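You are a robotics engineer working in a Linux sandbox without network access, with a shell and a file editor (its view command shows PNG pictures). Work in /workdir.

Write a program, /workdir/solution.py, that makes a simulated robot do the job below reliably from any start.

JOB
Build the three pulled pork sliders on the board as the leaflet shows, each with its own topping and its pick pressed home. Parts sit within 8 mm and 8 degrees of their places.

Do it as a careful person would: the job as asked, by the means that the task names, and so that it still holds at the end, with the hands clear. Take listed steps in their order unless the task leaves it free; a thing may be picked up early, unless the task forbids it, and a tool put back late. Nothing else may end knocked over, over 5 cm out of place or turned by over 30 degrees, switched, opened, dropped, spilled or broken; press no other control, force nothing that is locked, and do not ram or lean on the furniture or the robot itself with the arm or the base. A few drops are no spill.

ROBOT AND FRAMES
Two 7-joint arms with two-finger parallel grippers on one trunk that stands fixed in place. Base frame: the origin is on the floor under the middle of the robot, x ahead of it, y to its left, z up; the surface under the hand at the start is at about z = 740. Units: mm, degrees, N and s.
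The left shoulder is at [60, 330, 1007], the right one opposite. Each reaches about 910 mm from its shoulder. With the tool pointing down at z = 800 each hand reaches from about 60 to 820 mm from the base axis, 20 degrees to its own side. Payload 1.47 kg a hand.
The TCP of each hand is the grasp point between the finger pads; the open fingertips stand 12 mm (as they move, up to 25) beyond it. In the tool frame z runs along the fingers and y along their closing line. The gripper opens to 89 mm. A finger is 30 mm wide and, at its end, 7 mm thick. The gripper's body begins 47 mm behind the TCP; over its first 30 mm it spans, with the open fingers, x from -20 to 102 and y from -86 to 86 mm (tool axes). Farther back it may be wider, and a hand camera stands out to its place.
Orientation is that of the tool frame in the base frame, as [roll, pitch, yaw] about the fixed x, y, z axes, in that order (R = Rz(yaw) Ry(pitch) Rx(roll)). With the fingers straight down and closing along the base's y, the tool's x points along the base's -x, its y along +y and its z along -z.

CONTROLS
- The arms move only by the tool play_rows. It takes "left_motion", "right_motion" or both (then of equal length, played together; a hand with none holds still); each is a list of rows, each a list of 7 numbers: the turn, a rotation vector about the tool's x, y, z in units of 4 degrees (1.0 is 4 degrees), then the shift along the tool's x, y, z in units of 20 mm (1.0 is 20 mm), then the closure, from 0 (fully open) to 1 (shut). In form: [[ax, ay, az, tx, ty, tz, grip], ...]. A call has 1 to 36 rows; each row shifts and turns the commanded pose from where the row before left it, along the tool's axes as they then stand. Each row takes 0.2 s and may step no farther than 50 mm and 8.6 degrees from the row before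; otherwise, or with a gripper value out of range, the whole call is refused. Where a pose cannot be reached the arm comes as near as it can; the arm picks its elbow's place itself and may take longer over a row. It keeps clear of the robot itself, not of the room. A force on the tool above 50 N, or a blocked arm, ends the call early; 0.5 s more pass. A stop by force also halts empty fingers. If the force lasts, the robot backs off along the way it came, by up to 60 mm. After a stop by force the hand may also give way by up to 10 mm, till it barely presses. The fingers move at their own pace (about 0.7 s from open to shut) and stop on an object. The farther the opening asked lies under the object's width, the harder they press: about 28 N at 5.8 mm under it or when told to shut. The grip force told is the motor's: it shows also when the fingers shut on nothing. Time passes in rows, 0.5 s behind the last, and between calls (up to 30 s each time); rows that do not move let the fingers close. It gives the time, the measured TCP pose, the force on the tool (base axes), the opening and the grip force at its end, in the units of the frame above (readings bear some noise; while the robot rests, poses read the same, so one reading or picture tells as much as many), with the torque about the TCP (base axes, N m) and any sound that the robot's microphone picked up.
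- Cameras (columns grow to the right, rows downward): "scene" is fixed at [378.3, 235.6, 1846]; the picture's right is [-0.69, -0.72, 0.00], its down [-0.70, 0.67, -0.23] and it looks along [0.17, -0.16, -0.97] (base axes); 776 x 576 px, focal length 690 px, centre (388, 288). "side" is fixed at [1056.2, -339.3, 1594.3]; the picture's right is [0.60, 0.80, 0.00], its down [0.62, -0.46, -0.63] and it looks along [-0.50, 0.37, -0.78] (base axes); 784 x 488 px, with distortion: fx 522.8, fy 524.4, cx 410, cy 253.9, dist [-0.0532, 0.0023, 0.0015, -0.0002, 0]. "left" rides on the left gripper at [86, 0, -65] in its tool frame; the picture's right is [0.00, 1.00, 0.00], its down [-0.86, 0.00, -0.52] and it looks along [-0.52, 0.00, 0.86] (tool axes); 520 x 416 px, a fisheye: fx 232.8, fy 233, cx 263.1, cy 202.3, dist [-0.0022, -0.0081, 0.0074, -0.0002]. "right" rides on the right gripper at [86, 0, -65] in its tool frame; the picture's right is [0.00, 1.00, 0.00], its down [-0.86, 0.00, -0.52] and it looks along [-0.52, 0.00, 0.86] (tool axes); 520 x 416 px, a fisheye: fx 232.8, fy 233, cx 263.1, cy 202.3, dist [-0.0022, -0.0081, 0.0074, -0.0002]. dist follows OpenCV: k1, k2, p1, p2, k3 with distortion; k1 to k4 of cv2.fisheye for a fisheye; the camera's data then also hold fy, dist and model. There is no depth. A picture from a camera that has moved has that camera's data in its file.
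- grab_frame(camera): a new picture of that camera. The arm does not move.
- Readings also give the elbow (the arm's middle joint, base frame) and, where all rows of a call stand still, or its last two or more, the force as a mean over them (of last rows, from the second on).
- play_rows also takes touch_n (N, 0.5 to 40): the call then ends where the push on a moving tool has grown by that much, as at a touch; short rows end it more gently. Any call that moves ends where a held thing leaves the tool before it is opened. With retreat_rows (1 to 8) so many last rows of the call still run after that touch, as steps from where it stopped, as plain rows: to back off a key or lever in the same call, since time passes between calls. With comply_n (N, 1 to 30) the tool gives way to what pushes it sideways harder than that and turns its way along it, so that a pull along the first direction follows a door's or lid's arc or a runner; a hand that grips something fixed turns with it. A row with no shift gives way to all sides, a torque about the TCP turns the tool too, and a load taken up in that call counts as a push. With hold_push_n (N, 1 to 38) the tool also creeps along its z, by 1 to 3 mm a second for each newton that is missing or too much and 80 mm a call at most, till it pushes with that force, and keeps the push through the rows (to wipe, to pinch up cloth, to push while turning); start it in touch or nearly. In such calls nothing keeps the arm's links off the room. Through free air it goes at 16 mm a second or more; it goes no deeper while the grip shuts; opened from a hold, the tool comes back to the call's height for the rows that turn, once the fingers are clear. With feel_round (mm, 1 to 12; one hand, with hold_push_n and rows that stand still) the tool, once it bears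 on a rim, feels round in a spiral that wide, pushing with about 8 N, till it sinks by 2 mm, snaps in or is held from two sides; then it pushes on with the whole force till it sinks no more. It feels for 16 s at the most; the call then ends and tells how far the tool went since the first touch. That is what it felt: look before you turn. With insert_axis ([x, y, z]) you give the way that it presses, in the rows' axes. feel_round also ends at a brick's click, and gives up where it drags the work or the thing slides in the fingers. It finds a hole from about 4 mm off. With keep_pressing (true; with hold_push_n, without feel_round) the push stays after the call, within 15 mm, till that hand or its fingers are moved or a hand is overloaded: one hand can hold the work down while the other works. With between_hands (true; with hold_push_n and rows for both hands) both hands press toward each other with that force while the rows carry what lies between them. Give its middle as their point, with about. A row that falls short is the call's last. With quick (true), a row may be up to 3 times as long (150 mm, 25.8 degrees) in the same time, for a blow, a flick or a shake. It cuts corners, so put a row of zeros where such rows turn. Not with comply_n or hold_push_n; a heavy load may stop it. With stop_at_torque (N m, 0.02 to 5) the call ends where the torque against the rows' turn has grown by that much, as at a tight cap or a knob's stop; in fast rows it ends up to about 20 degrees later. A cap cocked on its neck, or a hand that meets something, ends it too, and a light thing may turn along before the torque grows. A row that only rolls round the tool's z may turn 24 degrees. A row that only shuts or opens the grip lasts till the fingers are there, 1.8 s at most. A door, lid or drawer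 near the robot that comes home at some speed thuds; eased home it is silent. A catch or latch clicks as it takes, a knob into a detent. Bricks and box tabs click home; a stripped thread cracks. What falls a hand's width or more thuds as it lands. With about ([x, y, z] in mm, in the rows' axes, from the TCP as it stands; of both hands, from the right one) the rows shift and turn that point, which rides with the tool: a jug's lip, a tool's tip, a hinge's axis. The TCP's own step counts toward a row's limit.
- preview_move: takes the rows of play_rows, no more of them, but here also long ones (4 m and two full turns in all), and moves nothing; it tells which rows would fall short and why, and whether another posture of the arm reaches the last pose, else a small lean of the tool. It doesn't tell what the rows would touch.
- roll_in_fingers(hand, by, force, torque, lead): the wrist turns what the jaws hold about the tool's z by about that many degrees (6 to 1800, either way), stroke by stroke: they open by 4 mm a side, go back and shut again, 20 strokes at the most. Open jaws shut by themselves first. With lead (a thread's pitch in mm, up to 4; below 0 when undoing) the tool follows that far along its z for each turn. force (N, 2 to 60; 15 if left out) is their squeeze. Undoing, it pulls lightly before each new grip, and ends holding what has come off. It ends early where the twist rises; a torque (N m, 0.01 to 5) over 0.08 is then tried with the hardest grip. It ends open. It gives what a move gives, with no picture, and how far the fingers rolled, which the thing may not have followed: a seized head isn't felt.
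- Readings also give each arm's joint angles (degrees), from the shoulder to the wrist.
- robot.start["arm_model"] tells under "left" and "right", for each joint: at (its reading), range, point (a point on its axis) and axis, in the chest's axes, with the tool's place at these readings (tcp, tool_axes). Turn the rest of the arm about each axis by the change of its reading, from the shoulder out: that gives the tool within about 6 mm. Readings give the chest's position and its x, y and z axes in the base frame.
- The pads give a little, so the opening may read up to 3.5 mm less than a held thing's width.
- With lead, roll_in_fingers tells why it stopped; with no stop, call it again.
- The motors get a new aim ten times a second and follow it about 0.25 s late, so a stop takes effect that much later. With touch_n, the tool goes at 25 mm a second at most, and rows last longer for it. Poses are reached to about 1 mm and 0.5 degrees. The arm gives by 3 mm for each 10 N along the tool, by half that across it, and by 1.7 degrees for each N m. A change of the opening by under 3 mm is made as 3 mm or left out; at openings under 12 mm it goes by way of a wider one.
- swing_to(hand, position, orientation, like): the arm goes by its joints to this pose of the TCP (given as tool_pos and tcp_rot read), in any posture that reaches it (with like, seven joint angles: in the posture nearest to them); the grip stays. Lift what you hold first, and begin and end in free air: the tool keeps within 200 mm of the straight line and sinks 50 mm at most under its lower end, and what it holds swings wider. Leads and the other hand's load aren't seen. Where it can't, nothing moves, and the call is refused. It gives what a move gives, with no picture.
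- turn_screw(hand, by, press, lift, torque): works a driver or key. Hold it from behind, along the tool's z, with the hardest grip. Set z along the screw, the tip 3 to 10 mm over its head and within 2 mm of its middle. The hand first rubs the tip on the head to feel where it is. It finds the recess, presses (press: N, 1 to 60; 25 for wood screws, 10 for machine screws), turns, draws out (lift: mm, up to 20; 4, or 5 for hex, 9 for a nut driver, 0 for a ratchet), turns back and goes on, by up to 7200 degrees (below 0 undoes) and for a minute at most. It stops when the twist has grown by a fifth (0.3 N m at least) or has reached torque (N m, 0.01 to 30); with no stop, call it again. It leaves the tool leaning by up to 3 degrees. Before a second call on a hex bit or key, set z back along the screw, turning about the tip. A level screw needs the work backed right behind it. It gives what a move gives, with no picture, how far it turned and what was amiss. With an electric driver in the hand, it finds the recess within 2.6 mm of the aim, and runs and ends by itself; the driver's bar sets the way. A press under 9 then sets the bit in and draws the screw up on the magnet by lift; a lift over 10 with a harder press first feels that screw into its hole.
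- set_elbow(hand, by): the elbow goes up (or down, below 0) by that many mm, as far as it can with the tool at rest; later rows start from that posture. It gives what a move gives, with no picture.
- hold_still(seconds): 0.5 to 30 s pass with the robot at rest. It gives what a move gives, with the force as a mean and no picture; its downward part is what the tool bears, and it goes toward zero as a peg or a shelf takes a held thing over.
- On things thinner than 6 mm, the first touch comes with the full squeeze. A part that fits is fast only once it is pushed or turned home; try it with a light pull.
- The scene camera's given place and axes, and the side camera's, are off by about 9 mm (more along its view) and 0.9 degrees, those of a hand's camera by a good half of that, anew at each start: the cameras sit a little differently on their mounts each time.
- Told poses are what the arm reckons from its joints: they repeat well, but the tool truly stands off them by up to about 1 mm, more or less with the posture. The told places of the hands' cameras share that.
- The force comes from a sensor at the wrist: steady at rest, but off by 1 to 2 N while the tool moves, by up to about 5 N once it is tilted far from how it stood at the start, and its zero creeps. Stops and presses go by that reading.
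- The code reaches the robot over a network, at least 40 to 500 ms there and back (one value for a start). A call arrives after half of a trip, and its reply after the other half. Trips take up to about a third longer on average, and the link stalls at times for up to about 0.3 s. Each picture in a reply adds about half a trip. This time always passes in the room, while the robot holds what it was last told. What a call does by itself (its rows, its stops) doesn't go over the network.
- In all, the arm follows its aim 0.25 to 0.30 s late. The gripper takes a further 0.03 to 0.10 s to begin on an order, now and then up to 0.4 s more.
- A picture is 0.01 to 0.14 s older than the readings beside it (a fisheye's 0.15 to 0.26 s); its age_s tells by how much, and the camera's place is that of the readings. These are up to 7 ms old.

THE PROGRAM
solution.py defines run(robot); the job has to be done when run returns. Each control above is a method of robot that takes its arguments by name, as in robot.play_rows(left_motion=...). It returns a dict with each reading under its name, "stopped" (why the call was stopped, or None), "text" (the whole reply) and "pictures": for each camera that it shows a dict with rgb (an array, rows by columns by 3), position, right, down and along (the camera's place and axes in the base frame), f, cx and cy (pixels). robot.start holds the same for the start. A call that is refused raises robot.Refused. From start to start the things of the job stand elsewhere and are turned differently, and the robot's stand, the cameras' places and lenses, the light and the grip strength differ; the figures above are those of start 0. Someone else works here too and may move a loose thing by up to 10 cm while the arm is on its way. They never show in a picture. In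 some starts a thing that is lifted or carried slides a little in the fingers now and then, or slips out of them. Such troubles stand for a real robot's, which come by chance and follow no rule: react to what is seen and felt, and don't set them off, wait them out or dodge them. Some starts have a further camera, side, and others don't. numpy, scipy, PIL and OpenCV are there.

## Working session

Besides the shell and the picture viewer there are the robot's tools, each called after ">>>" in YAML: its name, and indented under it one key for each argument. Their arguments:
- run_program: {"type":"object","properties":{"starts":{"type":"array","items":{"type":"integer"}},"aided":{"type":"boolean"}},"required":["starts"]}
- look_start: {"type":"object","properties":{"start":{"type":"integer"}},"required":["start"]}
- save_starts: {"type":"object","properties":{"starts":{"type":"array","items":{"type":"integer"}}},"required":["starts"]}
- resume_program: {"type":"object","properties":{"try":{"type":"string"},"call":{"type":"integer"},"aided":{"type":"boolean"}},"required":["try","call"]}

Start 0 reads:
t: 0.0
left_tool_pos: [395.0, 241.5, 1072.4]
left_tcp_rot: [180.0, 0.0, -180.0]
left_wrist_force: [0.0, 0.0, 0.0]
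left_moment: [0.0, 0.0, 0.0]
left_finger_gap: 88.8
left_finger_force: 0.0
left_joint angles: [35.5, -27.0, -16.1, 124.2, -7.3, 81.9, -157.9]
left_elbow: [-2.9, 393.1, 1291.1]
right_tool_pos: [448.4, -112.0, 1025.2]
right_tcp_rot: [-179.9, -0.1, 180.0]
right_wrist_force: [0.0, 0.0, 0.0]
right_moment: [0.0, 0.0, 0.0]
right_finger_gap: 88.8
right_finger_force: 0.1
right_joint angles: [33.5, -6.3, -3.9, 114.3, -0.5, 72.2, -150.4]
right_elbow: [79.3, -321.9, 1304.0]
chest position: [0.2, -0.1, 1007.0]
chest axes: [[1.0, 0.0, 0.0], [0.0, 1.0, 0.0], [0.0, 0.0, 1.0]]
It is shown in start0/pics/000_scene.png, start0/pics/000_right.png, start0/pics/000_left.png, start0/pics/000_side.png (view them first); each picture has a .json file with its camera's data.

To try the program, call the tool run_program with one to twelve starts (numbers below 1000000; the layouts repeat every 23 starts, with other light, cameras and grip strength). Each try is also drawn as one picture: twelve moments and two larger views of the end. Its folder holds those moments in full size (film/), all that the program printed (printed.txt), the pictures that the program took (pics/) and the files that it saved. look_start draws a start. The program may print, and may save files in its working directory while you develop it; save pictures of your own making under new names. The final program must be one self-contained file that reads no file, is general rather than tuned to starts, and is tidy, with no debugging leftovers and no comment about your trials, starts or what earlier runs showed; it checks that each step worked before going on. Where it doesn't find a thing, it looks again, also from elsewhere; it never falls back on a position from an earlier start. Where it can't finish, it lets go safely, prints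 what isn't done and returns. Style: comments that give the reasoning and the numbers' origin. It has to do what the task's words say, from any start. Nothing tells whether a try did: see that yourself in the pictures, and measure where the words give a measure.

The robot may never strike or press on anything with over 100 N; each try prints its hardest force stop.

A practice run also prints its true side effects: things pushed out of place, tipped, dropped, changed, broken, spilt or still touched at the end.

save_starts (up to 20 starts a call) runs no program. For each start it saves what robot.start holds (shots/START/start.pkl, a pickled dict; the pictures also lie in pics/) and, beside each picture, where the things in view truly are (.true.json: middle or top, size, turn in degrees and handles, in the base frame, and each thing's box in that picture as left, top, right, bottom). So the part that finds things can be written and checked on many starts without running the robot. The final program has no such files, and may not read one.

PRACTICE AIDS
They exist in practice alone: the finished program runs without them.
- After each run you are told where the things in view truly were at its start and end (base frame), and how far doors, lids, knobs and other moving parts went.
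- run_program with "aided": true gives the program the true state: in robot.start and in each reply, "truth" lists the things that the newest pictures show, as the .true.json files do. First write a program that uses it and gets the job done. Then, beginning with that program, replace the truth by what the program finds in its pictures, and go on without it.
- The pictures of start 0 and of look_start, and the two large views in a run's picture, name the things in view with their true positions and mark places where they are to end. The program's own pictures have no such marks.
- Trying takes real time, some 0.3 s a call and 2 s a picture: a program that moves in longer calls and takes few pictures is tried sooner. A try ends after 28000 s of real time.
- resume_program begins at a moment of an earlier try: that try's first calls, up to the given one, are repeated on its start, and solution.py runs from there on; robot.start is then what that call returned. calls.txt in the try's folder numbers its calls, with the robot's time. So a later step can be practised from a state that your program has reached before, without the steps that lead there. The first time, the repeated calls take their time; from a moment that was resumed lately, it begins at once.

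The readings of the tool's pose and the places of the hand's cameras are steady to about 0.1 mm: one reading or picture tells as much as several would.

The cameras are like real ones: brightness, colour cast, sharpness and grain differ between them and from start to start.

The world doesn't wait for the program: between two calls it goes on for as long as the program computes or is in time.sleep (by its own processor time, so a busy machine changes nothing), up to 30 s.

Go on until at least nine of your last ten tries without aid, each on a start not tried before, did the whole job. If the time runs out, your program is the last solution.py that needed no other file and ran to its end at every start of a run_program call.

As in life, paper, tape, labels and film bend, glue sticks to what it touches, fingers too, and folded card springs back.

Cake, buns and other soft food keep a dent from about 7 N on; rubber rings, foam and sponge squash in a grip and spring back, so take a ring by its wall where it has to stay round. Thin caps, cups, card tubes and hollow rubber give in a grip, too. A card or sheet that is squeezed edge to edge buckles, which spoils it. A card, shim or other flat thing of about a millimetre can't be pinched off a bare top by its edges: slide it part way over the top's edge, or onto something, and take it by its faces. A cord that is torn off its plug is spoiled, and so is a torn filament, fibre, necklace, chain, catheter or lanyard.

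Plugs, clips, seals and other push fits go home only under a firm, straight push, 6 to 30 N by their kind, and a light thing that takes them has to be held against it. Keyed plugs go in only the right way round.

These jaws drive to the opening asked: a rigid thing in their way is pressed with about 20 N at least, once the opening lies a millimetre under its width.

```bash
cd /workdir; ls -laR . | head -50; for f in start0/pics/*.json; do echo $f; cat $f; echo; done
```

```text
.:
total 16
drwxr-xr-x  4 agent agent 4096 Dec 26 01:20 .
drwxr-xr-x 22 root  root  4096 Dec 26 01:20 ..
drwxr-xr-x  2 agent agent 4096 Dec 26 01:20 pics
drwxr-xr-x  3 agent agent 4096 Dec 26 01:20 start0

./pics:
total 8
drwxr-xr-x 2 agent agent 4096 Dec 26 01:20 .
drwxr-xr-x 4 agent agent 4096 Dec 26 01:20 ..

./start0:
total 12
drwxr-xr-x 3 agent agent 4096 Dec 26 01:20 .
drwxr-xr-x 4 agent agent 4096 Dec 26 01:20 ..
drwxr-xr-x 2 agent agent 4096 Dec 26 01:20 pics

./start0/pics:
total 1732
drwxr-xr-x 2 agent agent   4096 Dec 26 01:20 .
drwxr-xr-x 3 agent agent   4096 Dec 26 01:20 ..
-rw-r--r-- 1 agent agent    273 Jan  1  1970 000_left.json
-rw-r--r-- 1 agent agent 307787 Jan  1  1970 000_left.png
-rw-r--r-- 1 agent agent    272 Jan  1  1970 000_right.json
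-rw-r--r-- 1 agent agent 321236 Jan  1  1970 000_right.png
-rw-r--r-- 1 agent agent    197 Jan  1  1970 000_scene.json
-rw-r--r-- 1 agent agent 615984 Jan  1  1970 000_scene.png
-rw-r--r-- 1 agent agent    275 Jan  1  1970 000_side.json
-rw-r--r-- 1 agent agent 492271 Jan  1  1970 000_side.png
start0/pics/000_left.json
{"position": [309.0, 242.0, 1137.1], "right": [-0.0002, 1.0, -0.0006], "down": [0.8563, 0.0004, 0.5166], "along": [0.5166, -0.0003, -0.8563], "f": 232.8, "cx": 263.1, "cy": 202.3, "fy": 233.0, "dist": [-0.0022, -0.0081, 0.0074, -0.0002], "model": "fisheye", "age_s": 0.228}
start0/pics/000_right.json
{"position": [362.1, -111.6, 1089.7], "right": [0.0002, 1.0, -0.0012], "down": [0.8576, 0.0005, 0.5142], "along": [0.5142, -0.0012, -0.8576], "f": 232.8, "cx": 263.1, "cy": 202.3, "fy": 233.0, "dist": [-0.0022, -0.0081, 0.0074, -0.0002], "model": "fisheye", "age_s": 0.17}
start0/pics/000_scene.json
{"position": [378.3, 235.6, 1846.0], "right": [-0.6897, -0.7241, 0.0], "down": [-0.7048, 0.6714, -0.2289], "along": [0.1658, -0.1579, -0.9734], "f": 690.1, "cx": 388.0, "cy": 288.0, "age_s": 0.099}
start0/pics/000_side.json
{"position": [1056.2, -339.3, 1594.3], "right": [0.597, 0.8023, 0.0], "down": [0.6245, -0.4647, -0.6277], "along": [-0.5036, 0.3748, -0.7784], "f": 522.8, "cx": 410.0, "cy": 253.9, "fy": 524.4, "dist": [-0.0532, 0.0023, 0.0015, -0.0002, 0], "model": "radial", "age_s": 0.103}
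```

View /workdir/start0/pics/000_scene.png

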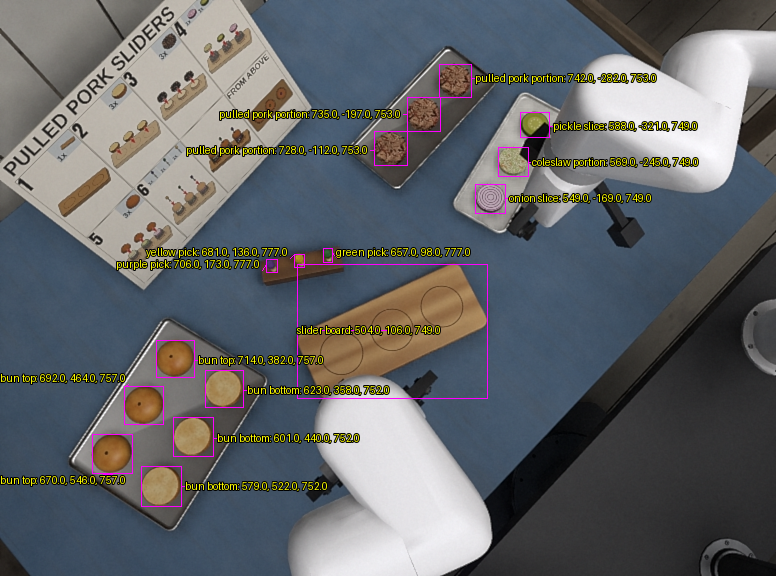

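View /workdir/start0/pics/000_right.png

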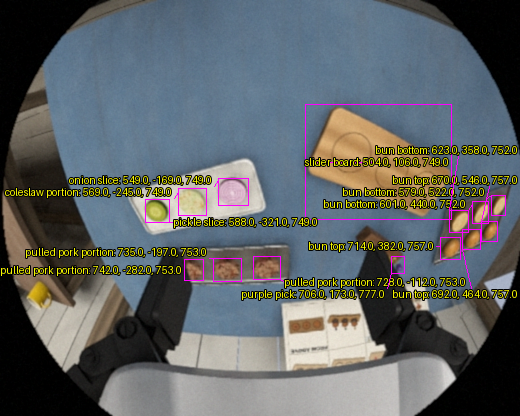

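View /workdir/start0/pics/000_left.png

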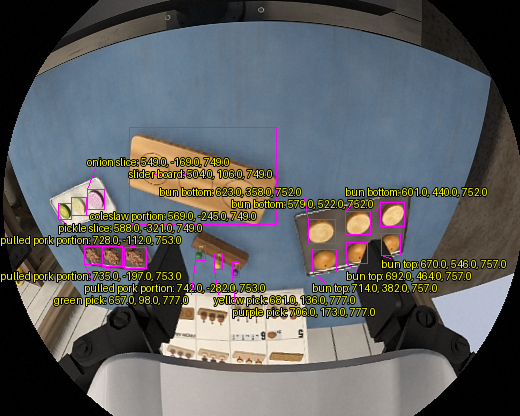

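View /workdir/start0/pics/000_side.png

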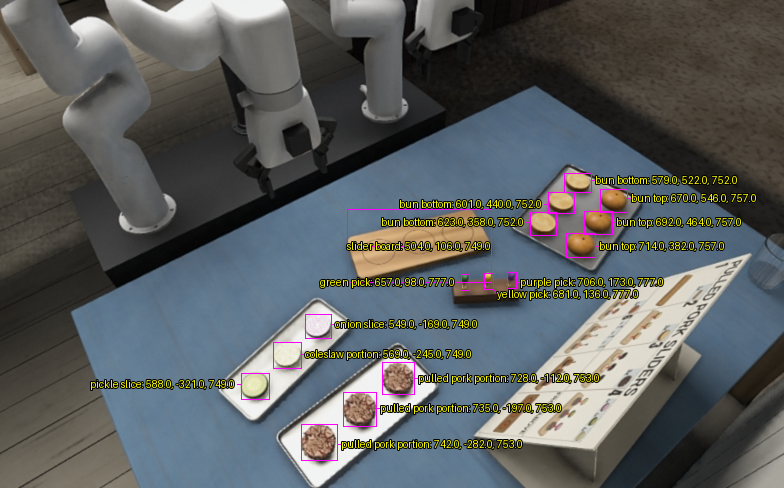

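>>> save_starts:
  starts: [0,1,2,3,4,5,6,7,8,9,10,11]

```text
shots/0: start.pkl, pics/000_scene.true.json, pics/000_right.true.json, pics/000_left.true.json, pics/000_side.true.json
shots/1: start.pkl, pics/000_scene.true.json, pics/000_right.true.json, pics/000_left.true.json, pics/000_side.true.json
shots/2: start.pkl, pics/000_scene.true.json, pics/000_right.true.json, pics/000_left.true.json, pics/000_side.true.json
shots/3: start.pkl, pics/000_scene.true.json, pics/000_right.true.json, pics/000_left.true.json, pics/000_side.true.json
shots/4: start.pkl, pics/000_scene.true.json, pics/000_right.true.json, pics/000_left.true.json, pics/000_side.true.json
shots/5: start.pkl, pics/000_scene.true.json, pics/000_right.true.json, pics/000_left.true.json, pics/000_side.true.json
shots/6: start.pkl, pics/000_scene.true.json, pics/000_right.true.json, pics/000_left.true.json, pics/000_side.true.json
shots/7: start.pkl, pics/000_scene.true.json, pics/000_right.true.json, pics/000_left.true.json, pics/000_side.true.json
shots/8: start.pkl, pics/000_scene.true.json, pics/000_right.true.json, pics/000_left.true.json, pics/000_side.true.json
shots/9: start.pkl, pics/000_scene.true.json, pics/000_right.true.json, pics/000_left.true.json, pics/000_side.true.json
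shots/10: start.pkl, pics/000_scene.true.json, pics/000_right.true.json, pics/000_left.true.json, pics/000_side.true.json
shots/11: start.pkl, pics/000_scene.true.json, pics/000_right.true.json, pics/000_left.true.json, pics/000_side.true.json
```

```bash
cd /workdir; ls -R shots | head -40; nproc; free -g; python3 -c "import cv2, scipy, numpy, sys; print(cv2.__version__, scipy.__version__, numpy.__version__, sys.version)"; pip list 2>/dev/null
```

```text
shots:
0
1
10
11
2
3
4
5
6
7
8
9

shots/0:
pics
start.pkl

shots/0/pics:
000_left.json
000_left.png
000_left.true.json
000_right.json
000_right.png
000_right.true.json
000_scene.json
000_scene.png
000_scene.true.json
000_side.json
000_side.png
000_side.true.json

shots/1:
pics
start.pkl

shots/1/pics:
000_left.json
000_left.png
000_left.true.json
2
               total        used        free      shared  buff/cache   available
Mem:               3           0           3           0           0           3
Swap:              0           0           0
4.12.0 1.16.1 2.3.5 3.13.15 (main, Aug  5 2026, 12:25:43) [GCC 15.3.0]
```

```bash
cd /workdir; cat shots/0/pics/000_scene.true.json; echo; python3 -c "
import pickle
s=pickle.load(open('shots/0/start.pkl','rb'))
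for k,v in s.items():
    if k=='pictures':
        for c,p in v.items(): print(c,{a:(b if a!='rgb' else b.shape) for a,b in p.items()})
    else: print(k,repr(v))
"
```

```text
{"time_s": 0.0, "things": [{"name": "slider board", "centre": [504.0, 106.0, 749.0], "size": [290.0, 116.0, 18.0], "yaw": -109.0, "tilt": 0, "foot_top_z": [740.0, 758.0], "box": [297, 264, 487, 398]}, {"name": "bun bottom", "centre": [579.0, 522.0, 752.0], "size": [58.0, 58.0, 16.0], "yaw": -75.0, "tilt": 0, "foot_top_z": [744.0, 760.0], "box": [141, 466, 181, 506]}, {"name": "pulled pork portion", "centre": [728.0, -112.0, 753.0], "size": [54.0, 54.0, 18.0], "yaw": -86.0, "tilt": 0, "foot_top_z": [744.0, 762.0], "box": [374, 131, 407, 165]}, {"name": "coleslaw portion", "centre": [569.0, -245.0, 749.0], "size": [50.0, 50.0, 10.0], "yaw": -76.0, "tilt": 0, "foot_top_z": [744.0, 754.0], "box": [498, 147, 528, 176]}, {"name": "bun top", "centre": [670.0, 546.0, 757.0], "size": [58.0, 58.0, 27.0], "yaw": -75.0, "tilt": 0, "foot_top_z": [744.0, 771.0], "box": [92, 434, 132, 473]}, {"name": "bun bottom", "centre": [601.0, 440.0, 752.0], "size": [58.0, 58.0, 16.0], "yaw": -75.0, "tilt": 0, "foot_top_z": [744.0, 760.0], "box": [173, 417, 213, 456]}, {"name": "pulled pork portion", "centre": [735.0, -197.0, 753.0], "size": [54.0, 54.0, 18.0], "yaw": -86.0, "tilt": 0, "foot_top_z": [744.0, 762.0], "box": [407, 97, 440, 131]}, {"name": "pickle slice", "centre": [588.0, -321.0, 749.0], "size": [48.0, 48.0, 10.0], "yaw": -76.0, "tilt": 0, "foot_top_z": [744.0, 754.0], "box": [520, 112, 549, 137]}, {"name": "bun top", "centre": [692.0, 464.0, 757.0], "size": [58.0, 58.0, 27.0], "yaw": -75.0, "tilt": 0, "foot_top_z": [744.0, 771.0], "box": [124, 386, 163, 424]}, {"name": "bun bottom", "centre": [623.0, 358.0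, 752.0], "size": [58.0, 58.0, 16.0], "yaw": -75.0, "tilt": 0, "foot_top_z": [744.0, 760.0], "box": [205, 370, 243, 407]}, {"name": "pulled pork portion", "centre": [742.0, -282.0, 753.0], "size": [54.0, 54.0, 18.0], "yaw": -86.0, "tilt": 0, "foot_top_z": [744.0, 762.0], "box": [439, 64, 471, 97]}, {"name": "onion slice", "centre": [549.0, -169.0, 749.0], "size": [50.0, 50.0, 10.0], "yaw": -76.0, "tilt": 0, "foot_top_z": [744.0, 754.0], "box": [475, 184, 505, 213]}, {"name": "bun top", "centre": [714.0, 382.0, 757.0], "size": [58.0, 58.0, 27.0], "yaw": -75.0, "tilt": 0, "foot_top_z": [744.0, 771.0], "box": [156, 340, 194, 377]}, {"name": "yellow pick", "centre": [681.0, 136.0, 777.0], "size": [14.0, 14.0, 60.0], "yaw": -123.0, "tilt": 0, "foot_top_z": [747.0, 807.0], "box": [294, 254, 304, 267]}, {"name": "green pick", "centre": [657.0, 98.0, 777.0], "size": [14.0, 14.0, 60.0], "yaw": -123.0, "tilt": 0, "foot_top_z": [747.0, 807.0], "box": [323, 248, 332, 262]}, {"name": "purple pick", "centre": [706.0, 173.0, 777.0], "size": [14.0, 14.0, 60.0], "yaw": -123.0, "tilt": 0, "foot_top_z": [747.0, 807.0], "box": [266, 259, 277, 272]}]}
stopped None
text 't: 0.0\nleft_tool_pos: [395.0, 241.5, 1072.4]\nleft_tcp_rot: [180.0, 0.0, -180.0]\nleft_wrist_force: [0.0, 0.0, 0.0]\nleft_moment: [0.0, 0.0, 0.0]\nleft_finger_gap: 88.8\nleft_finger_force: 0.0\nleft_joint angles: [35.5, -27.0, -16.1, 124.2, -7.3, 81.9, -157.9]\nleft_elbow: [-2.9, 393.1, 1291.1]\nright_tool_pos: [448.4, -112.0, 1025.2]\nright_tcp_rot: [-179.9, -0.1, 180.0]\nright_wrist_force: [0.0, 0.0, 0.0]\nright_moment: [0.0, 0.0, 0.0]\nright_finger_gap: 88.8\nright_finger_force: 0.1\nright_joint angles: [33.5, -6.3, -3.9, 114.3, -0.5, 72.2, -150.4]\nright_elbow: [79.3, -321.9, 1304.0]\nchest position: [0.2, -0.1, 1007.0]\nchest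 axes: [[1.0, 0.0, 0.0], [0.0, 1.0, 0.0], [0.0, 0.0, 1.0]]'
t 0.0
left_tool_pos [395.0, 241.5, 1072.4]
left_tcp_rot [180.0, 0.0, -180.0]
left_wrist_force [0.0, 0.0, 0.0]
left_moment [0.0, 0.0, 0.0]
left_finger_gap 88.8
left_finger_force 0.0
left_joint angles [35.5, -27.0, -16.1, 124.2, -7.3, 81.9, -157.9]
left_elbow [-2.9, 393.1, 1291.1]
right_tool_pos [448.4, -112.0, 1025.2]
right_tcp_rot [-179.9, -0.1, 180.0]
right_wrist_force [0.0, 0.0, 0.0]
right_moment [0.0, 0.0, 0.0]
right_finger_gap 88.8
right_finger_force 0.1
right_joint angles [33.5, -6.3, -3.9, 114.3, -0.5, 72.2, -150.4]
right_elbow [79.3, -321.9, 1304.0]
chest position [0.2, -0.1, 1007.0]
chest axes [[1.0, 0.0, 0.0], [0.0, 1.0, 0.0], [0.0, 0.0, 1.0]]
scene {'position': array([ 378.3,  235.6, 1846. ]), 'right': array([-0.6897, -0.7241,  0.    ]), 'down': array([-0.7048,  0.6714, -0.2289]), 'along': array([ 0.1658, -0.1579, -0.9734]), 'f': 690.1, 'cx': 388.0, 'cy': 288.0, 'age_s': 0.099, 'rgb': (576, 776, 3)}
right {'position': array([ 362.1, -111.6, 1089.7]), 'right': array([ 2.0e-04,  1.0e+00, -1.2e-03]), 'down': array([8.576e-01, 5.000e-04, 5.142e-01]), 'along': array([ 0.5142, -0.0012, -0.8576]), 'f': 232.8, 'cx': 263.1, 'cy': 202.3, 'fy': 233.0, 'dist': array([-0.0022, -0.0081,  0.0074, -0.0002]), 'model': 'fisheye', 'age_s': 0.17, 'rgb': (416, 520, 3)}
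left {'position': array([ 309. ,  242. , 1137.1]), 'right': array([-2.e-04,  1.e+00, -6.e-04]), 'down': array([8.563e-01, 4.000e-04, 5.166e-01]), 'along': array([ 5.166e-01, -3.000e-04, -8.563e-01]), 'f': 232.8, 'cx': 263.1, 'cy': 202.3, 'fy': 233.0, 'dist': array([-0.0022, -0.0081,  0.0074, -0.0002]), 'model': 'fisheye', 'age_s': 0.228, 'rgb': (416, 520, 3)}
side {'position': array([1056.2, -339.3, 1594.3]), 'right': array([0.597 , 0.8023, 0.    ]), 'down': array([ 0.6245, -0.4647, -0.6277]), 'along': array([-0.5036,  0.3748, -0.7784]), 'f': 522.8, 'cx': 410.0, 'cy': 253.9, 'fy': 524.4, 'dist': array([-0.0532,  0.0023,  0.0015, -0.0002,  0.    ]), 'model': 'radial', 'age_s': 0.103, 'rgb': (488, 784, 3)}
arm_model {'left': {'at': [35.48, -27.0, -16.08, 124.2, -7.26, 81.91, -157.85], 'range': [[-175.0, 175.0], [-116.0, 118.0], [-175.0, 175.0], [-3.0, 181.0], [-175.0, 175.0], [-95.0, 178.0], [-175.0, 175.0]], 'point': [[60.0, 330.0, 0.0], [60.0, 330.0, 0.0], [-48.3, 407.2, 261.1], [-3.3, 393.0, 284.0], [324.6, 270.4, 312.1], [324.6, 270.4, 312.1], [395.0, 241.7, 215.2]], 'axis': [[0.0, 0.0, -1.0], [0.5805, 0.8143, 0.0], [0.3697, -0.2635, -0.891], [0.3568, 0.9257, -0.1257], [-0.9173, 0.3726, 0.1401], [0.3763, 0.9265, -0.0005], [-0.0004, 0.0008, 1.0]], 'slides': [False, False, False, False, False, False, False], 'tcp': [395.1, 241.6, 65.4], 'tool_axes': [[-1.0, -0.0008, -0.0004], [-0.0008, 1.0, -0.0008], [0.0004, -0.0008, -1.0]]}, 'right': {'at': [33.45, -6.28, -3.93, 114.25, -0.45, 72.17, -150.36], 'range': [[-175.0, 175.0], [-116.0, 118.0], [-175.0, 175.0], [-3.0, 181.0], [-175.0, 175.0], [-95.0, 178.0], [-175.0, 175.0]], 'point': [[60.0, -330.0, 0.0], [60.0, -330.0, 0.0], [33.3, -347.7, 291.2], [78.7, -322.0, 297.0], [382.8, -149.3, 264.9], [382.8, -149.3, 264.9], [448.6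, -111.8, 167.7]], 'axis': [[0.0, 0.0, 1.0], [-0.5512, 0.8343, 0.0], [-0.0912, -0.0603, 0.994], [-0.4931, 0.8699, 0.0075], [0.8263, 0.471, -0.3088], [-0.4952, 0.8688, 0.0], [-0.0024, -0.0014, -1.0]], 'slides': [False, False, False, False, False, False, False], 'tcp': [448.2, -112.0, 17.9], 'tool_axes': [[-1.0, -0.0007, 0.0024], [-0.0007, 1.0, -0.0013], [-0.0024, -0.0014, -1.0]]}}
```

```bash
cd /workdir; mkdir -p w; python3 -c "
import cv2, numpy as np
ims=[cv2.imread(f'shots/{i}/pics/000_scene.png') for i in range(12)]
print([i.shape for i in ims])
def pad(i):
    o=np.zeros((600,800,3),np.uint8); h,w=i.shape[:2]; o[:min(h,600),:min(w,800)]=i[:600,:800]; return o
ims=[pad(i) for i in ims]
for k in range(3):
    cv2.imwrite(f'w/m{k}.png',np.vstack([np.hstack(ims[4*k:4*k+2]),np.hstack(ims[4*k+2:4*k+4])]))
"
```

```text
[(576, 776, 3), (576, 776, 3), (576, 776, 3), (576, 776, 3), (576, 776, 3), (576, 776, 3), (576, 776, 3), (576, 776, 3), (576, 776, 3), (576, 776, 3), (576, 776, 3), (576, 776, 3)]
```

View /workdir/w/m0.png

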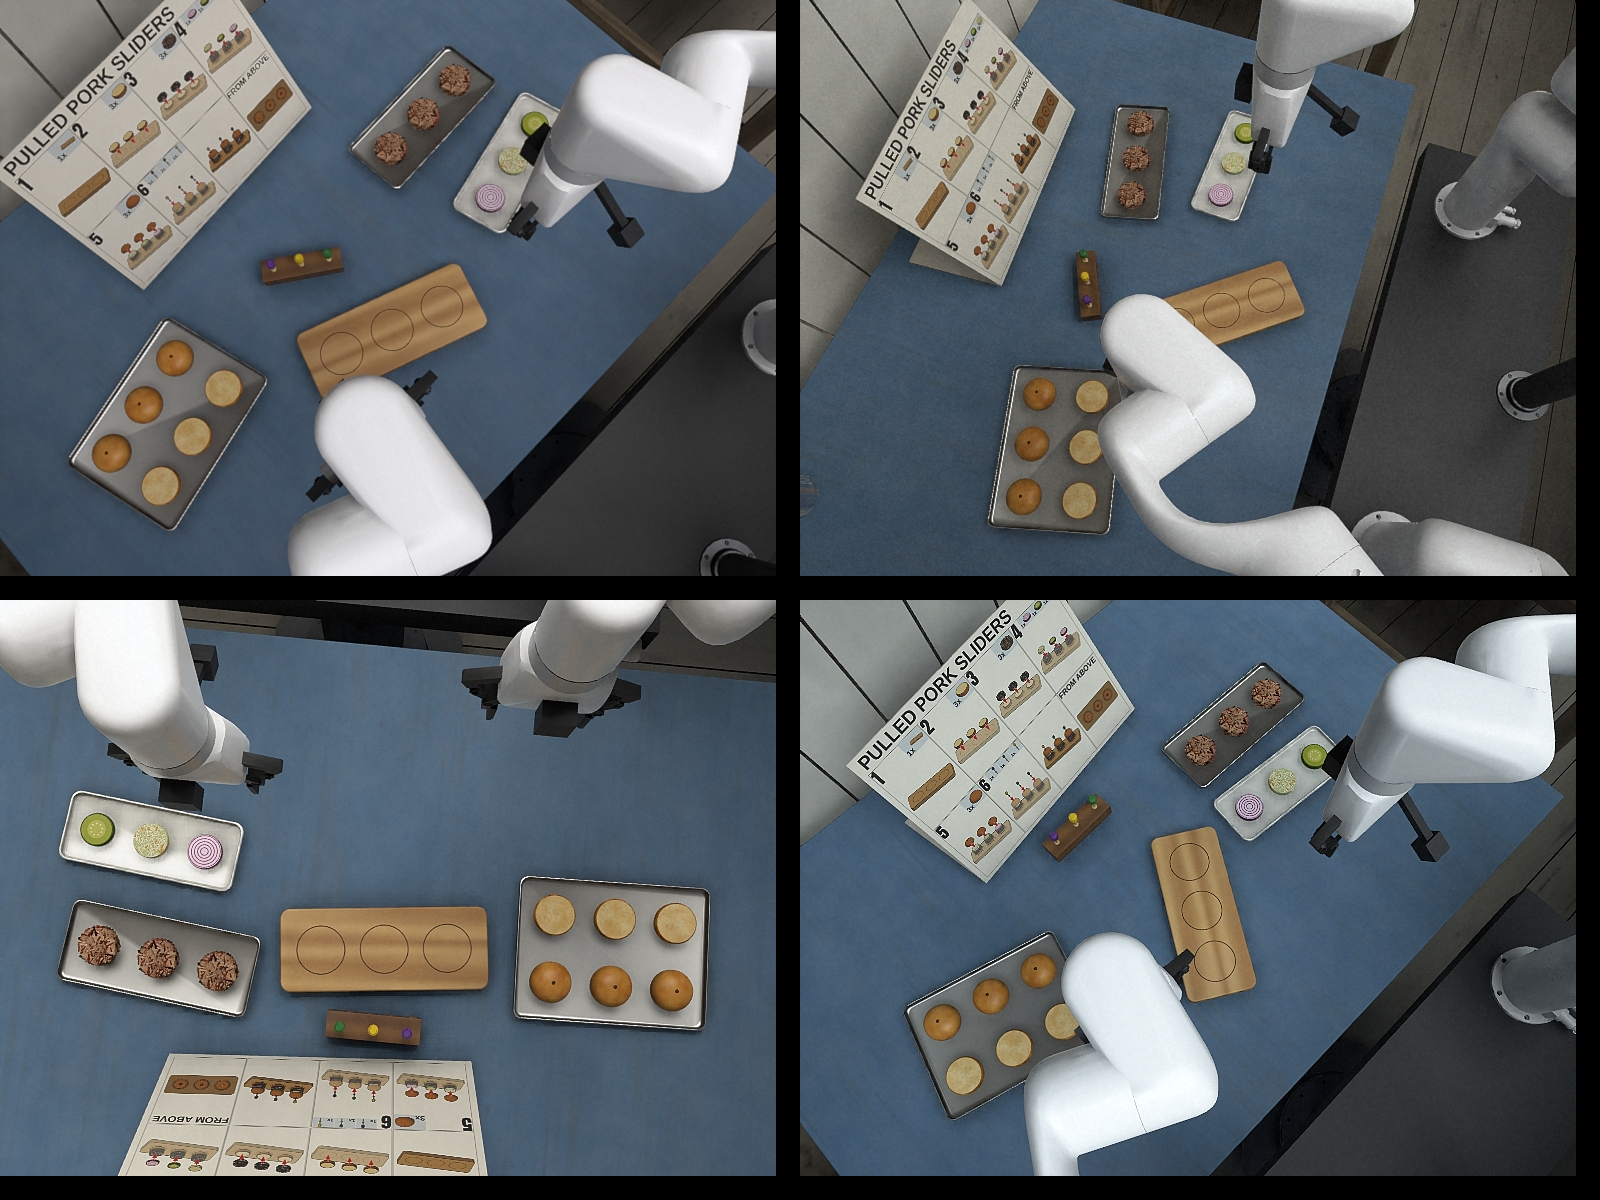

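View /workdir/w/m1.png

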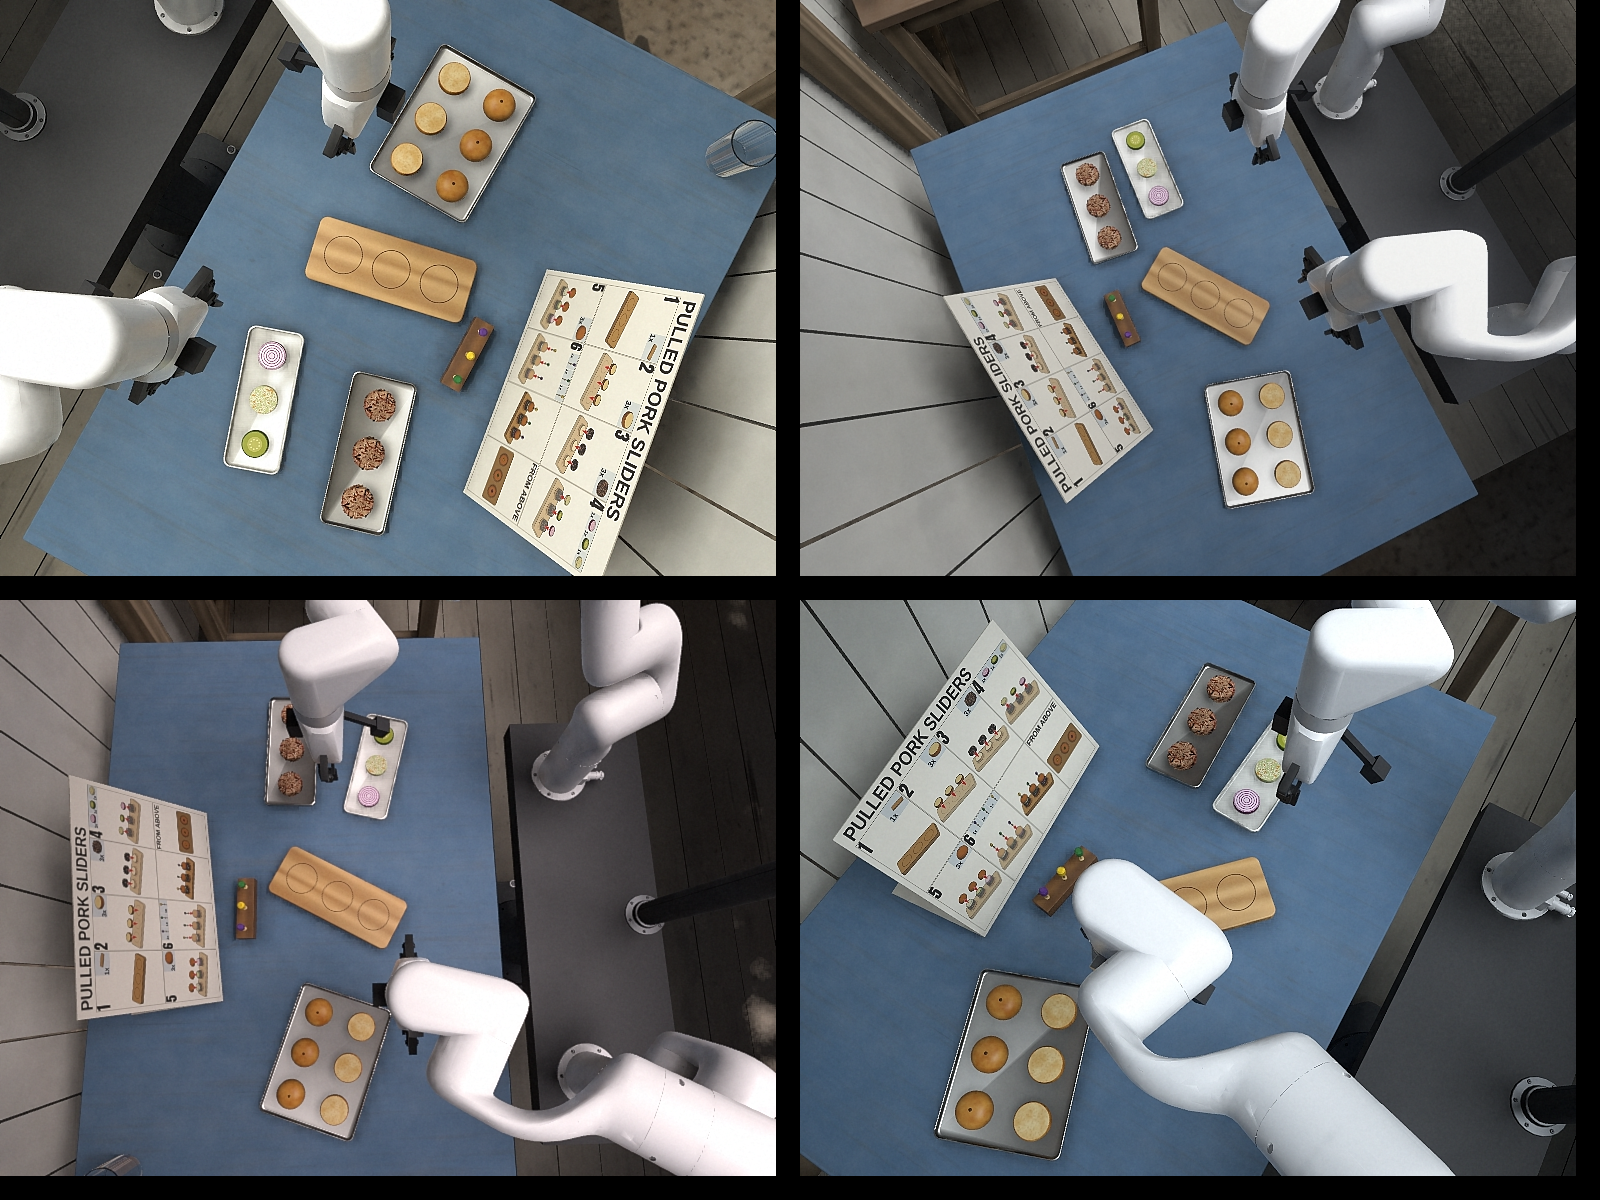

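View /workdir/w/m2.png

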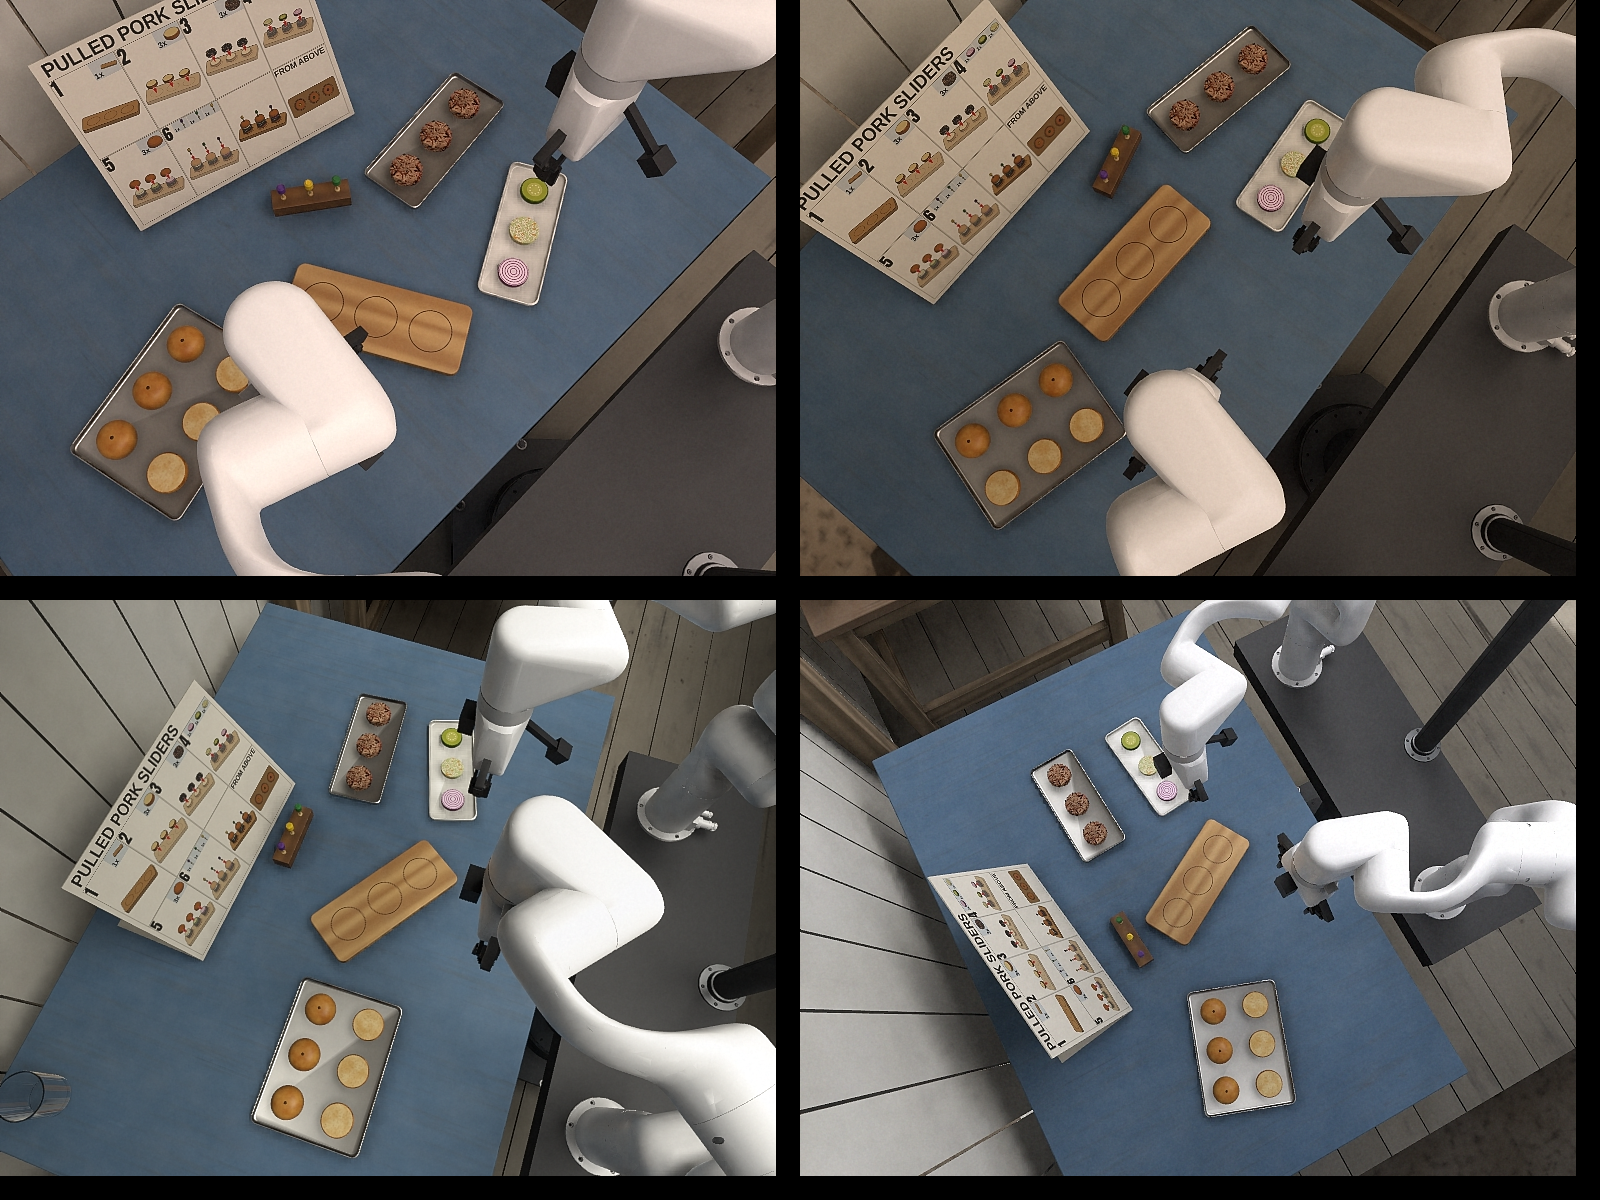

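```bash
cd /workdir; python3 -c "
import cv2, numpy as np
i=cv2.imread('shots/4/pics/000_scene.png')
src=np.float32([[703,294],[596,592],[464,492],[547,270]])
dst=np.float32([[0,0],[1500,0],[1500,950],[0,950]])
cv2.imwrite('w/leaf4.png',cv2.warpPerspective(i,cv2.getPerspectiveTransform(src,dst),(1500,950),flags=cv2.INTER_CUBIC))
i=cv2.imread('shots/3/pics/000_scene.png')
src=np.float32([[46,165],[240,-30],[335,108],[187,282]])
cv2.imwrite('w/leaf3.png',cv2.warpPerspective(i,cv2.getPerspectiveTransform(src,dst),(1500,950),flags=cv2.INTER_CUBIC))
"
python3 - <<'E'
import json,glob,pickle
for s in range(12):
    th={}
    for f in glob.glob(f'/workdir/shots/{s}/pics/*.true.json'):
        for t in json.load(open(f))['things']:
            th[(t['name'],tuple(t['centre']))]=t
    st=pickle.load(open(f'/workdir/shots/{s}/start.pkl','rb'))
    print(s,st['left_tool_pos'],st['left_tcp_rot'],st['right_tool_pos'],st['right_tcp_rot'],st['chest position'],list(st['pictures']))
    print('   ',' | '.join(f"{k[0]} {[int(x) for x in k[1]]} {int(th[k]['yaw'])}" for k in sorted(th)))
E
```

```text
0 [395.0, 241.5, 1072.4] [180.0, 0.0, -180.0] [448.4, -112.0, 1025.2] [-179.9, -0.1, 180.0] [0.2, -0.1, 1007.0] ['scene', 'right', 'left', 'side']
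    bun bottom [579, 522, 752] -75 | bun bottom [601, 440, 752] -75 | bun bottom [623, 358, 752] -75 | bun top [670, 546, 757] -75 | bun top [692, 464, 757] -75 | bun top [714, 382, 757] -75 | coleslaw portion [569, -245, 749] -76 | green pick [657, 98, 777] -123 | onion slice [549, -169, 749] -76 | pickle slice [588, -321, 749] -76 | pulled pork portion [728, -112, 753] -86 | pulled pork portion [735, -197, 753] -86 | pulled pork portion [742, -282, 753] -86 | purple pick [706, 173, 777] -123 | slider board [504, 106, 749] -109 | yellow pick [681, 136, 777] -123
1 [468.5, 257.1, 1000.3] [180.0, 0.1, 180.0] [443.5, -132.4, 1058.3] [180.0, 0.0, 180.0] [0.1, 0.2, 1007.1] ['scene', 'right', 'left', 'side']
    bun bottom [552, 430, 752] -73 | bun bottom [577, 348, 752] -73 | bun bottom [602, 267, 752] -73 | bun top [642, 457, 757] -73 | bun top [667, 376, 757] -73 | bun top [692, 294, 757] -73 | coleslaw portion [526, -270, 749] -90 | green pick [714, 38, 777] -61 | onion slice [526, -192, 749] -90 | pickle slice [526, -348, 749] -90 | pulled pork portion [692, -129, 753] -74 | pulled pork portion [715, -210, 753] -74 | pulled pork portion [739, -292, 753] -74 | purple pick [671, 117, 777] -61 | slider board [443, 39, 749] 40 | yellow pick [693, 78, 777] -61
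2 [395.7, 240.2, 1047.8] [-180.0, 0.1, 180.0] [493.4, -98.9, 1020.7] [180.0, 0.0, -180.0] [-0.1, 0.0, 1007.1] ['scene', 'right', 'left', 'side']
    bun bottom [587, 508, 752] -89 | bun bottom [589, 423, 752] -89 | bun bottom [592, 338, 752] -89 | bun top [681, 510, 757] -89 | bun top [683, 426, 757] -89 | bun top [686, 341, 757] -89 | coleslaw portion [540, -238, 749] -96 | green pick [770, 55, 777] -90 | onion slice [549, -161, 749] -96 | pickle slice [532, -316, 749] -96 | pulled pork portion [694, -292, 753] -97 | pulled pork portion [704, -208, 753] -97 | pulled pork portion [713, -123, 753] -97 | purple pick [770, 145, 777] -90 | slider board [661, 105, 749] -84 | yellow pick [770, 100, 777] -90
3 [433.1, 164.9, 1047.3] [-179.8, 0.0, -179.8] [422.8, -188.5, 1056.3] [180.0, 0.1, -180.0] [0.2, -0.2, 1006.8] ['scene', 'right', 'left', 'side']
    bun bottom [545, 253, 752] -105 | bun bottom [568, 335, 752] -105 | bun bottom [590, 417, 752] -105 | bun top [636, 229, 757] -105 | bun top [658, 311, 757] -105 | bun top [680, 393, 757] -105 | coleslaw portion [591, -305, 749] -95 | green pick [781, -28, 777] -87 | onion slice [597, -227, 749] -95 | pickle slice [585, -382, 749] -95 | pulled pork portion [734, -412, 753] -91 | pulled pork portion [735, -327, 753] -91 | pulled pork portion [736, -242, 753] -91 | purple pick [776, 62, 777] -87 | slider board [521, -33, 749] -31 | yellow pick [778, 17, 777] -87
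4 [485.7, 222.0, 1002.6] [179.9, 0.0, 179.9] [442.1, -138.8, 1059.6] [179.9, 0.1, 179.9] [0.0, -0.1, 1007.2] ['scene', 'right', 'left', 'side']
    bun bottom [546, 260, 752] -92 | bun bottom [549, 345, 752] -92 | bun bottom [552, 430, 752] -92 | bun top [640, 257, 757] -92 | bun top [643, 342, 757] -92 | bun top [646, 426, 757] -92 | coleslaw portion [527, -235, 749] -72 | green pick [802, -40, 777] -90 | onion slice [503, -160, 749] -72 | pickle slice [551, -309, 749] -72 | pulled pork portion [711, -147, 753] -75 | pulled pork portion [733, -229, 753] -75 | pulled pork portion [755, -311, 753] -75 | purple pick [803, 50, 777] -90 | slider board [615, 73, 749] -169 | yellow pick [803, 5, 777] -90
5 [445.6, 125.4, 1060.6] [-179.9, 0.0, -179.9] [415.1, -204.4, 1037.7] [180.0, 0.1, 180.0] [0.0, 0.1, 1006.9] ['scene', 'right', 'left', 'side']
    bun bottom [545, 265, 752] -105 | bun bottom [566, 347, 752] -105 | bun bottom [588, 429, 752] -105 | bun top [636, 241, 757] -105 | bun top [657, 323, 757] -105 | bun top [679, 406, 757] -105 | coleslaw portion [579, -354, 749] -92 | green pick [781, -81, 777] -90 | onion slice [583, -276, 749] -92 | pickle slice [576, -432, 749] -92 | pulled pork portion [720, -397, 753] -95 | pulled pork portion [727, -312, 753] -95 | pulled pork portion [733, -227, 753] -95 | purple pick [781, 9, 777] -90 | slider board [584, -6, 749] -54 | yellow pick [781, -36, 777] -90
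6 [437.5, 150.5, 1017.3] [180.0, 0.0, -180.0] [564.6, -276.8, 996.2] [-180.0, 0.1, -180.0] [0.0, 0.1, 1007.0] ['scene', 'right', 'left', 'side']
    bun bottom [525, 220, 752] -110 | bun bottom [553, 300, 752] -110 | bun bottom [582, 380, 752] -110 | bun top [613, 189, 757] -110 | bun top [642, 269, 757] -110 | bun top [670, 349, 757] -110 | coleslaw portion [481, -361, 749] -104 | green pick [768, -78, 777] -90 | onion slice [500, -286, 749] -104 | pickle slice [462, -437, 749] -104 | pulled pork portion [673, -489, 753] -92 | pulled pork portion [675, -404, 753] -92 | pulled pork portion [678, -319, 753] -92 | purple pick [768, 12, 777] -90 | slider board [572, -55, 749] 151 | yellow pick [768, -33, 777] -90
7 [508.7, 173.7, 984.8] [-180.0, 0.0, -180.0] [458.0, -195.0, 984.7] [-180.0, 0.1, -180.0] [-0.1, -0.0, 1007.0] ['scene', 'right', 'left', 'side']
    bun bottom [560, 425, 752] -69 | bun bottom [591, 345, 752] -69 | bun bottom [622, 266, 752] -69 | bun top [648, 459, 757] -69 | bun top [679, 379, 757] -69 | bun top [709, 300, 757] -69 | coleslaw portion [546, -307, 749] -92 | green pick [738, 28, 777] -96 | onion slice [549, -229, 749] -92 | pickle slice [544, -385, 749] -92 | pulled pork portion [700, -249, 753] -85 | pulled pork portion [707, -334, 753] -85 | pulled pork portion [713, -419, 753] -85 | purple pick [748, 118, 777] -96 | slider board [537, 4, 749] -133 | yellow pick [743, 73, 777] -96
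8 [423.0, 249.4, 1019.3] [-180.0, 0.1, -180.0] [425.2, -183.9, 1054.6] [179.9, 0.1, 179.9] [-0.0, 0.1, 1007.1] ['scene', 'right', 'left', 'side']
    bun bottom [540, 455, 752] -74 | bun bottom [564, 374, 752] -74 | bun bottom [587, 292, 752] -74 | bun top [631, 481, 757] -74 | bun top [654, 399, 757] -74 | bun top [677, 318, 757] -74 | coleslaw portion [447, -207, 749] -61 | green pick [708, -28, 777] -124 | onion slice [409, -140, 749] -61 | pickle slice [486, -275, 749] -61 | pulled pork portion [662, -144, 753] -81 | pulled pork portion [674, -228, 753] -81 | pulled pork portion [687, -312, 753] -81 | purple pick [758, 47, 777] -124 | slider board [505, 75, 749] 31 | yellow pick [733, 9, 777] -124
9 [432.8, 165.6, 1076.1] [-179.9, 0.0, 179.9] [436.6, -154.7, 1053.8] [-180.0, 0.1, -180.0] [-0.1, 0.1, 1007.2] ['scene', 'right', 'left', 'side']
    bun bottom [544, 283, 752] -106 | bun bottom [566, 365, 752] -106 | bun bottom [589, 447, 752] -106 | bun top [634, 258, 757] -106 | bun top [657, 340, 757] -106 | bun top [680, 422, 757] -106 | coleslaw portion [542, -308, 749] -87 | green pick [808, -157, 777] -76 | onion slice [537, -230, 749] -87 | pickle slice [546, -385, 749] -87 | pulled pork portion [725, -427, 753] -101 | pulled pork portion [741, -343, 753] -101 | pulled pork portion [757, -260, 753] -101 | purple pick [787, -70, 777] -76 | slider board [656, 12, 749] -93 | yellow pick [798, -113, 777] -76
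10 [369.5, 131.5, 1083.1] [179.9, 0.0, -179.9] [444.9, -127.8, 1038.0] [180.0, 0.0, -180.0] [0.0, 0.1, 1006.9] ['scene', 'right', 'left', 'side']
    bun bottom [501, 457, 752] -88 | bun bottom [503, 372, 752] -88 | bun bottom [506, 287, 752] -88 | bun top [595, 460, 757] -88 | bun top [597, 375, 757] -88 | bun top [600, 290, 757] -88 | coleslaw portion [520, -286, 749] -72 | green pick [783, -65, 777] -89 | onion slice [496, -212, 749] -72 | pickle slice [544, -360, 749] -72 | pulled pork portion [702, -194, 753] -85 | pulled pork portion [710, -279, 753] -85 | pulled pork portion [718, -363, 753] -85 | purple pick [782, 25, 777] -89 | slider board [558, 47, 749] 56 | yellow pick [783, -20, 777] -89
11 [420.7, 192.5, 1062.9] [180.0, 0.0, 179.9] [492.5, -113.7, 998.7] [-180.0, 0.0, -180.0] [-0.1, -0.2, 1006.9] ['scene', 'right', 'left', 'side']
    bun bottom [564, 350, 752] -109 | bun bottom [592, 430, 752] -109 | bun bottom [620, 510, 752] -109 | bun top [653, 319, 757] -109 | bun top [681, 399, 757] -109 | bun top [709, 479, 757] -109 | coleslaw portion [511, -265, 749] -84 | green pick [743, 46, 777] -85 | onion slice [502, -187, 749] -84 | pickle slice [520, -343, 749] -84 | pulled pork portion [701, -173, 753] -86 | pulled pork portion [706, -258, 753] -86 | pulled pork portion [712, -343, 753] -86 | purple pick [735, 136, 777] -85 | slider board [542, 42, 749] -150 | yellow pick [739, 91, 777] -85
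```

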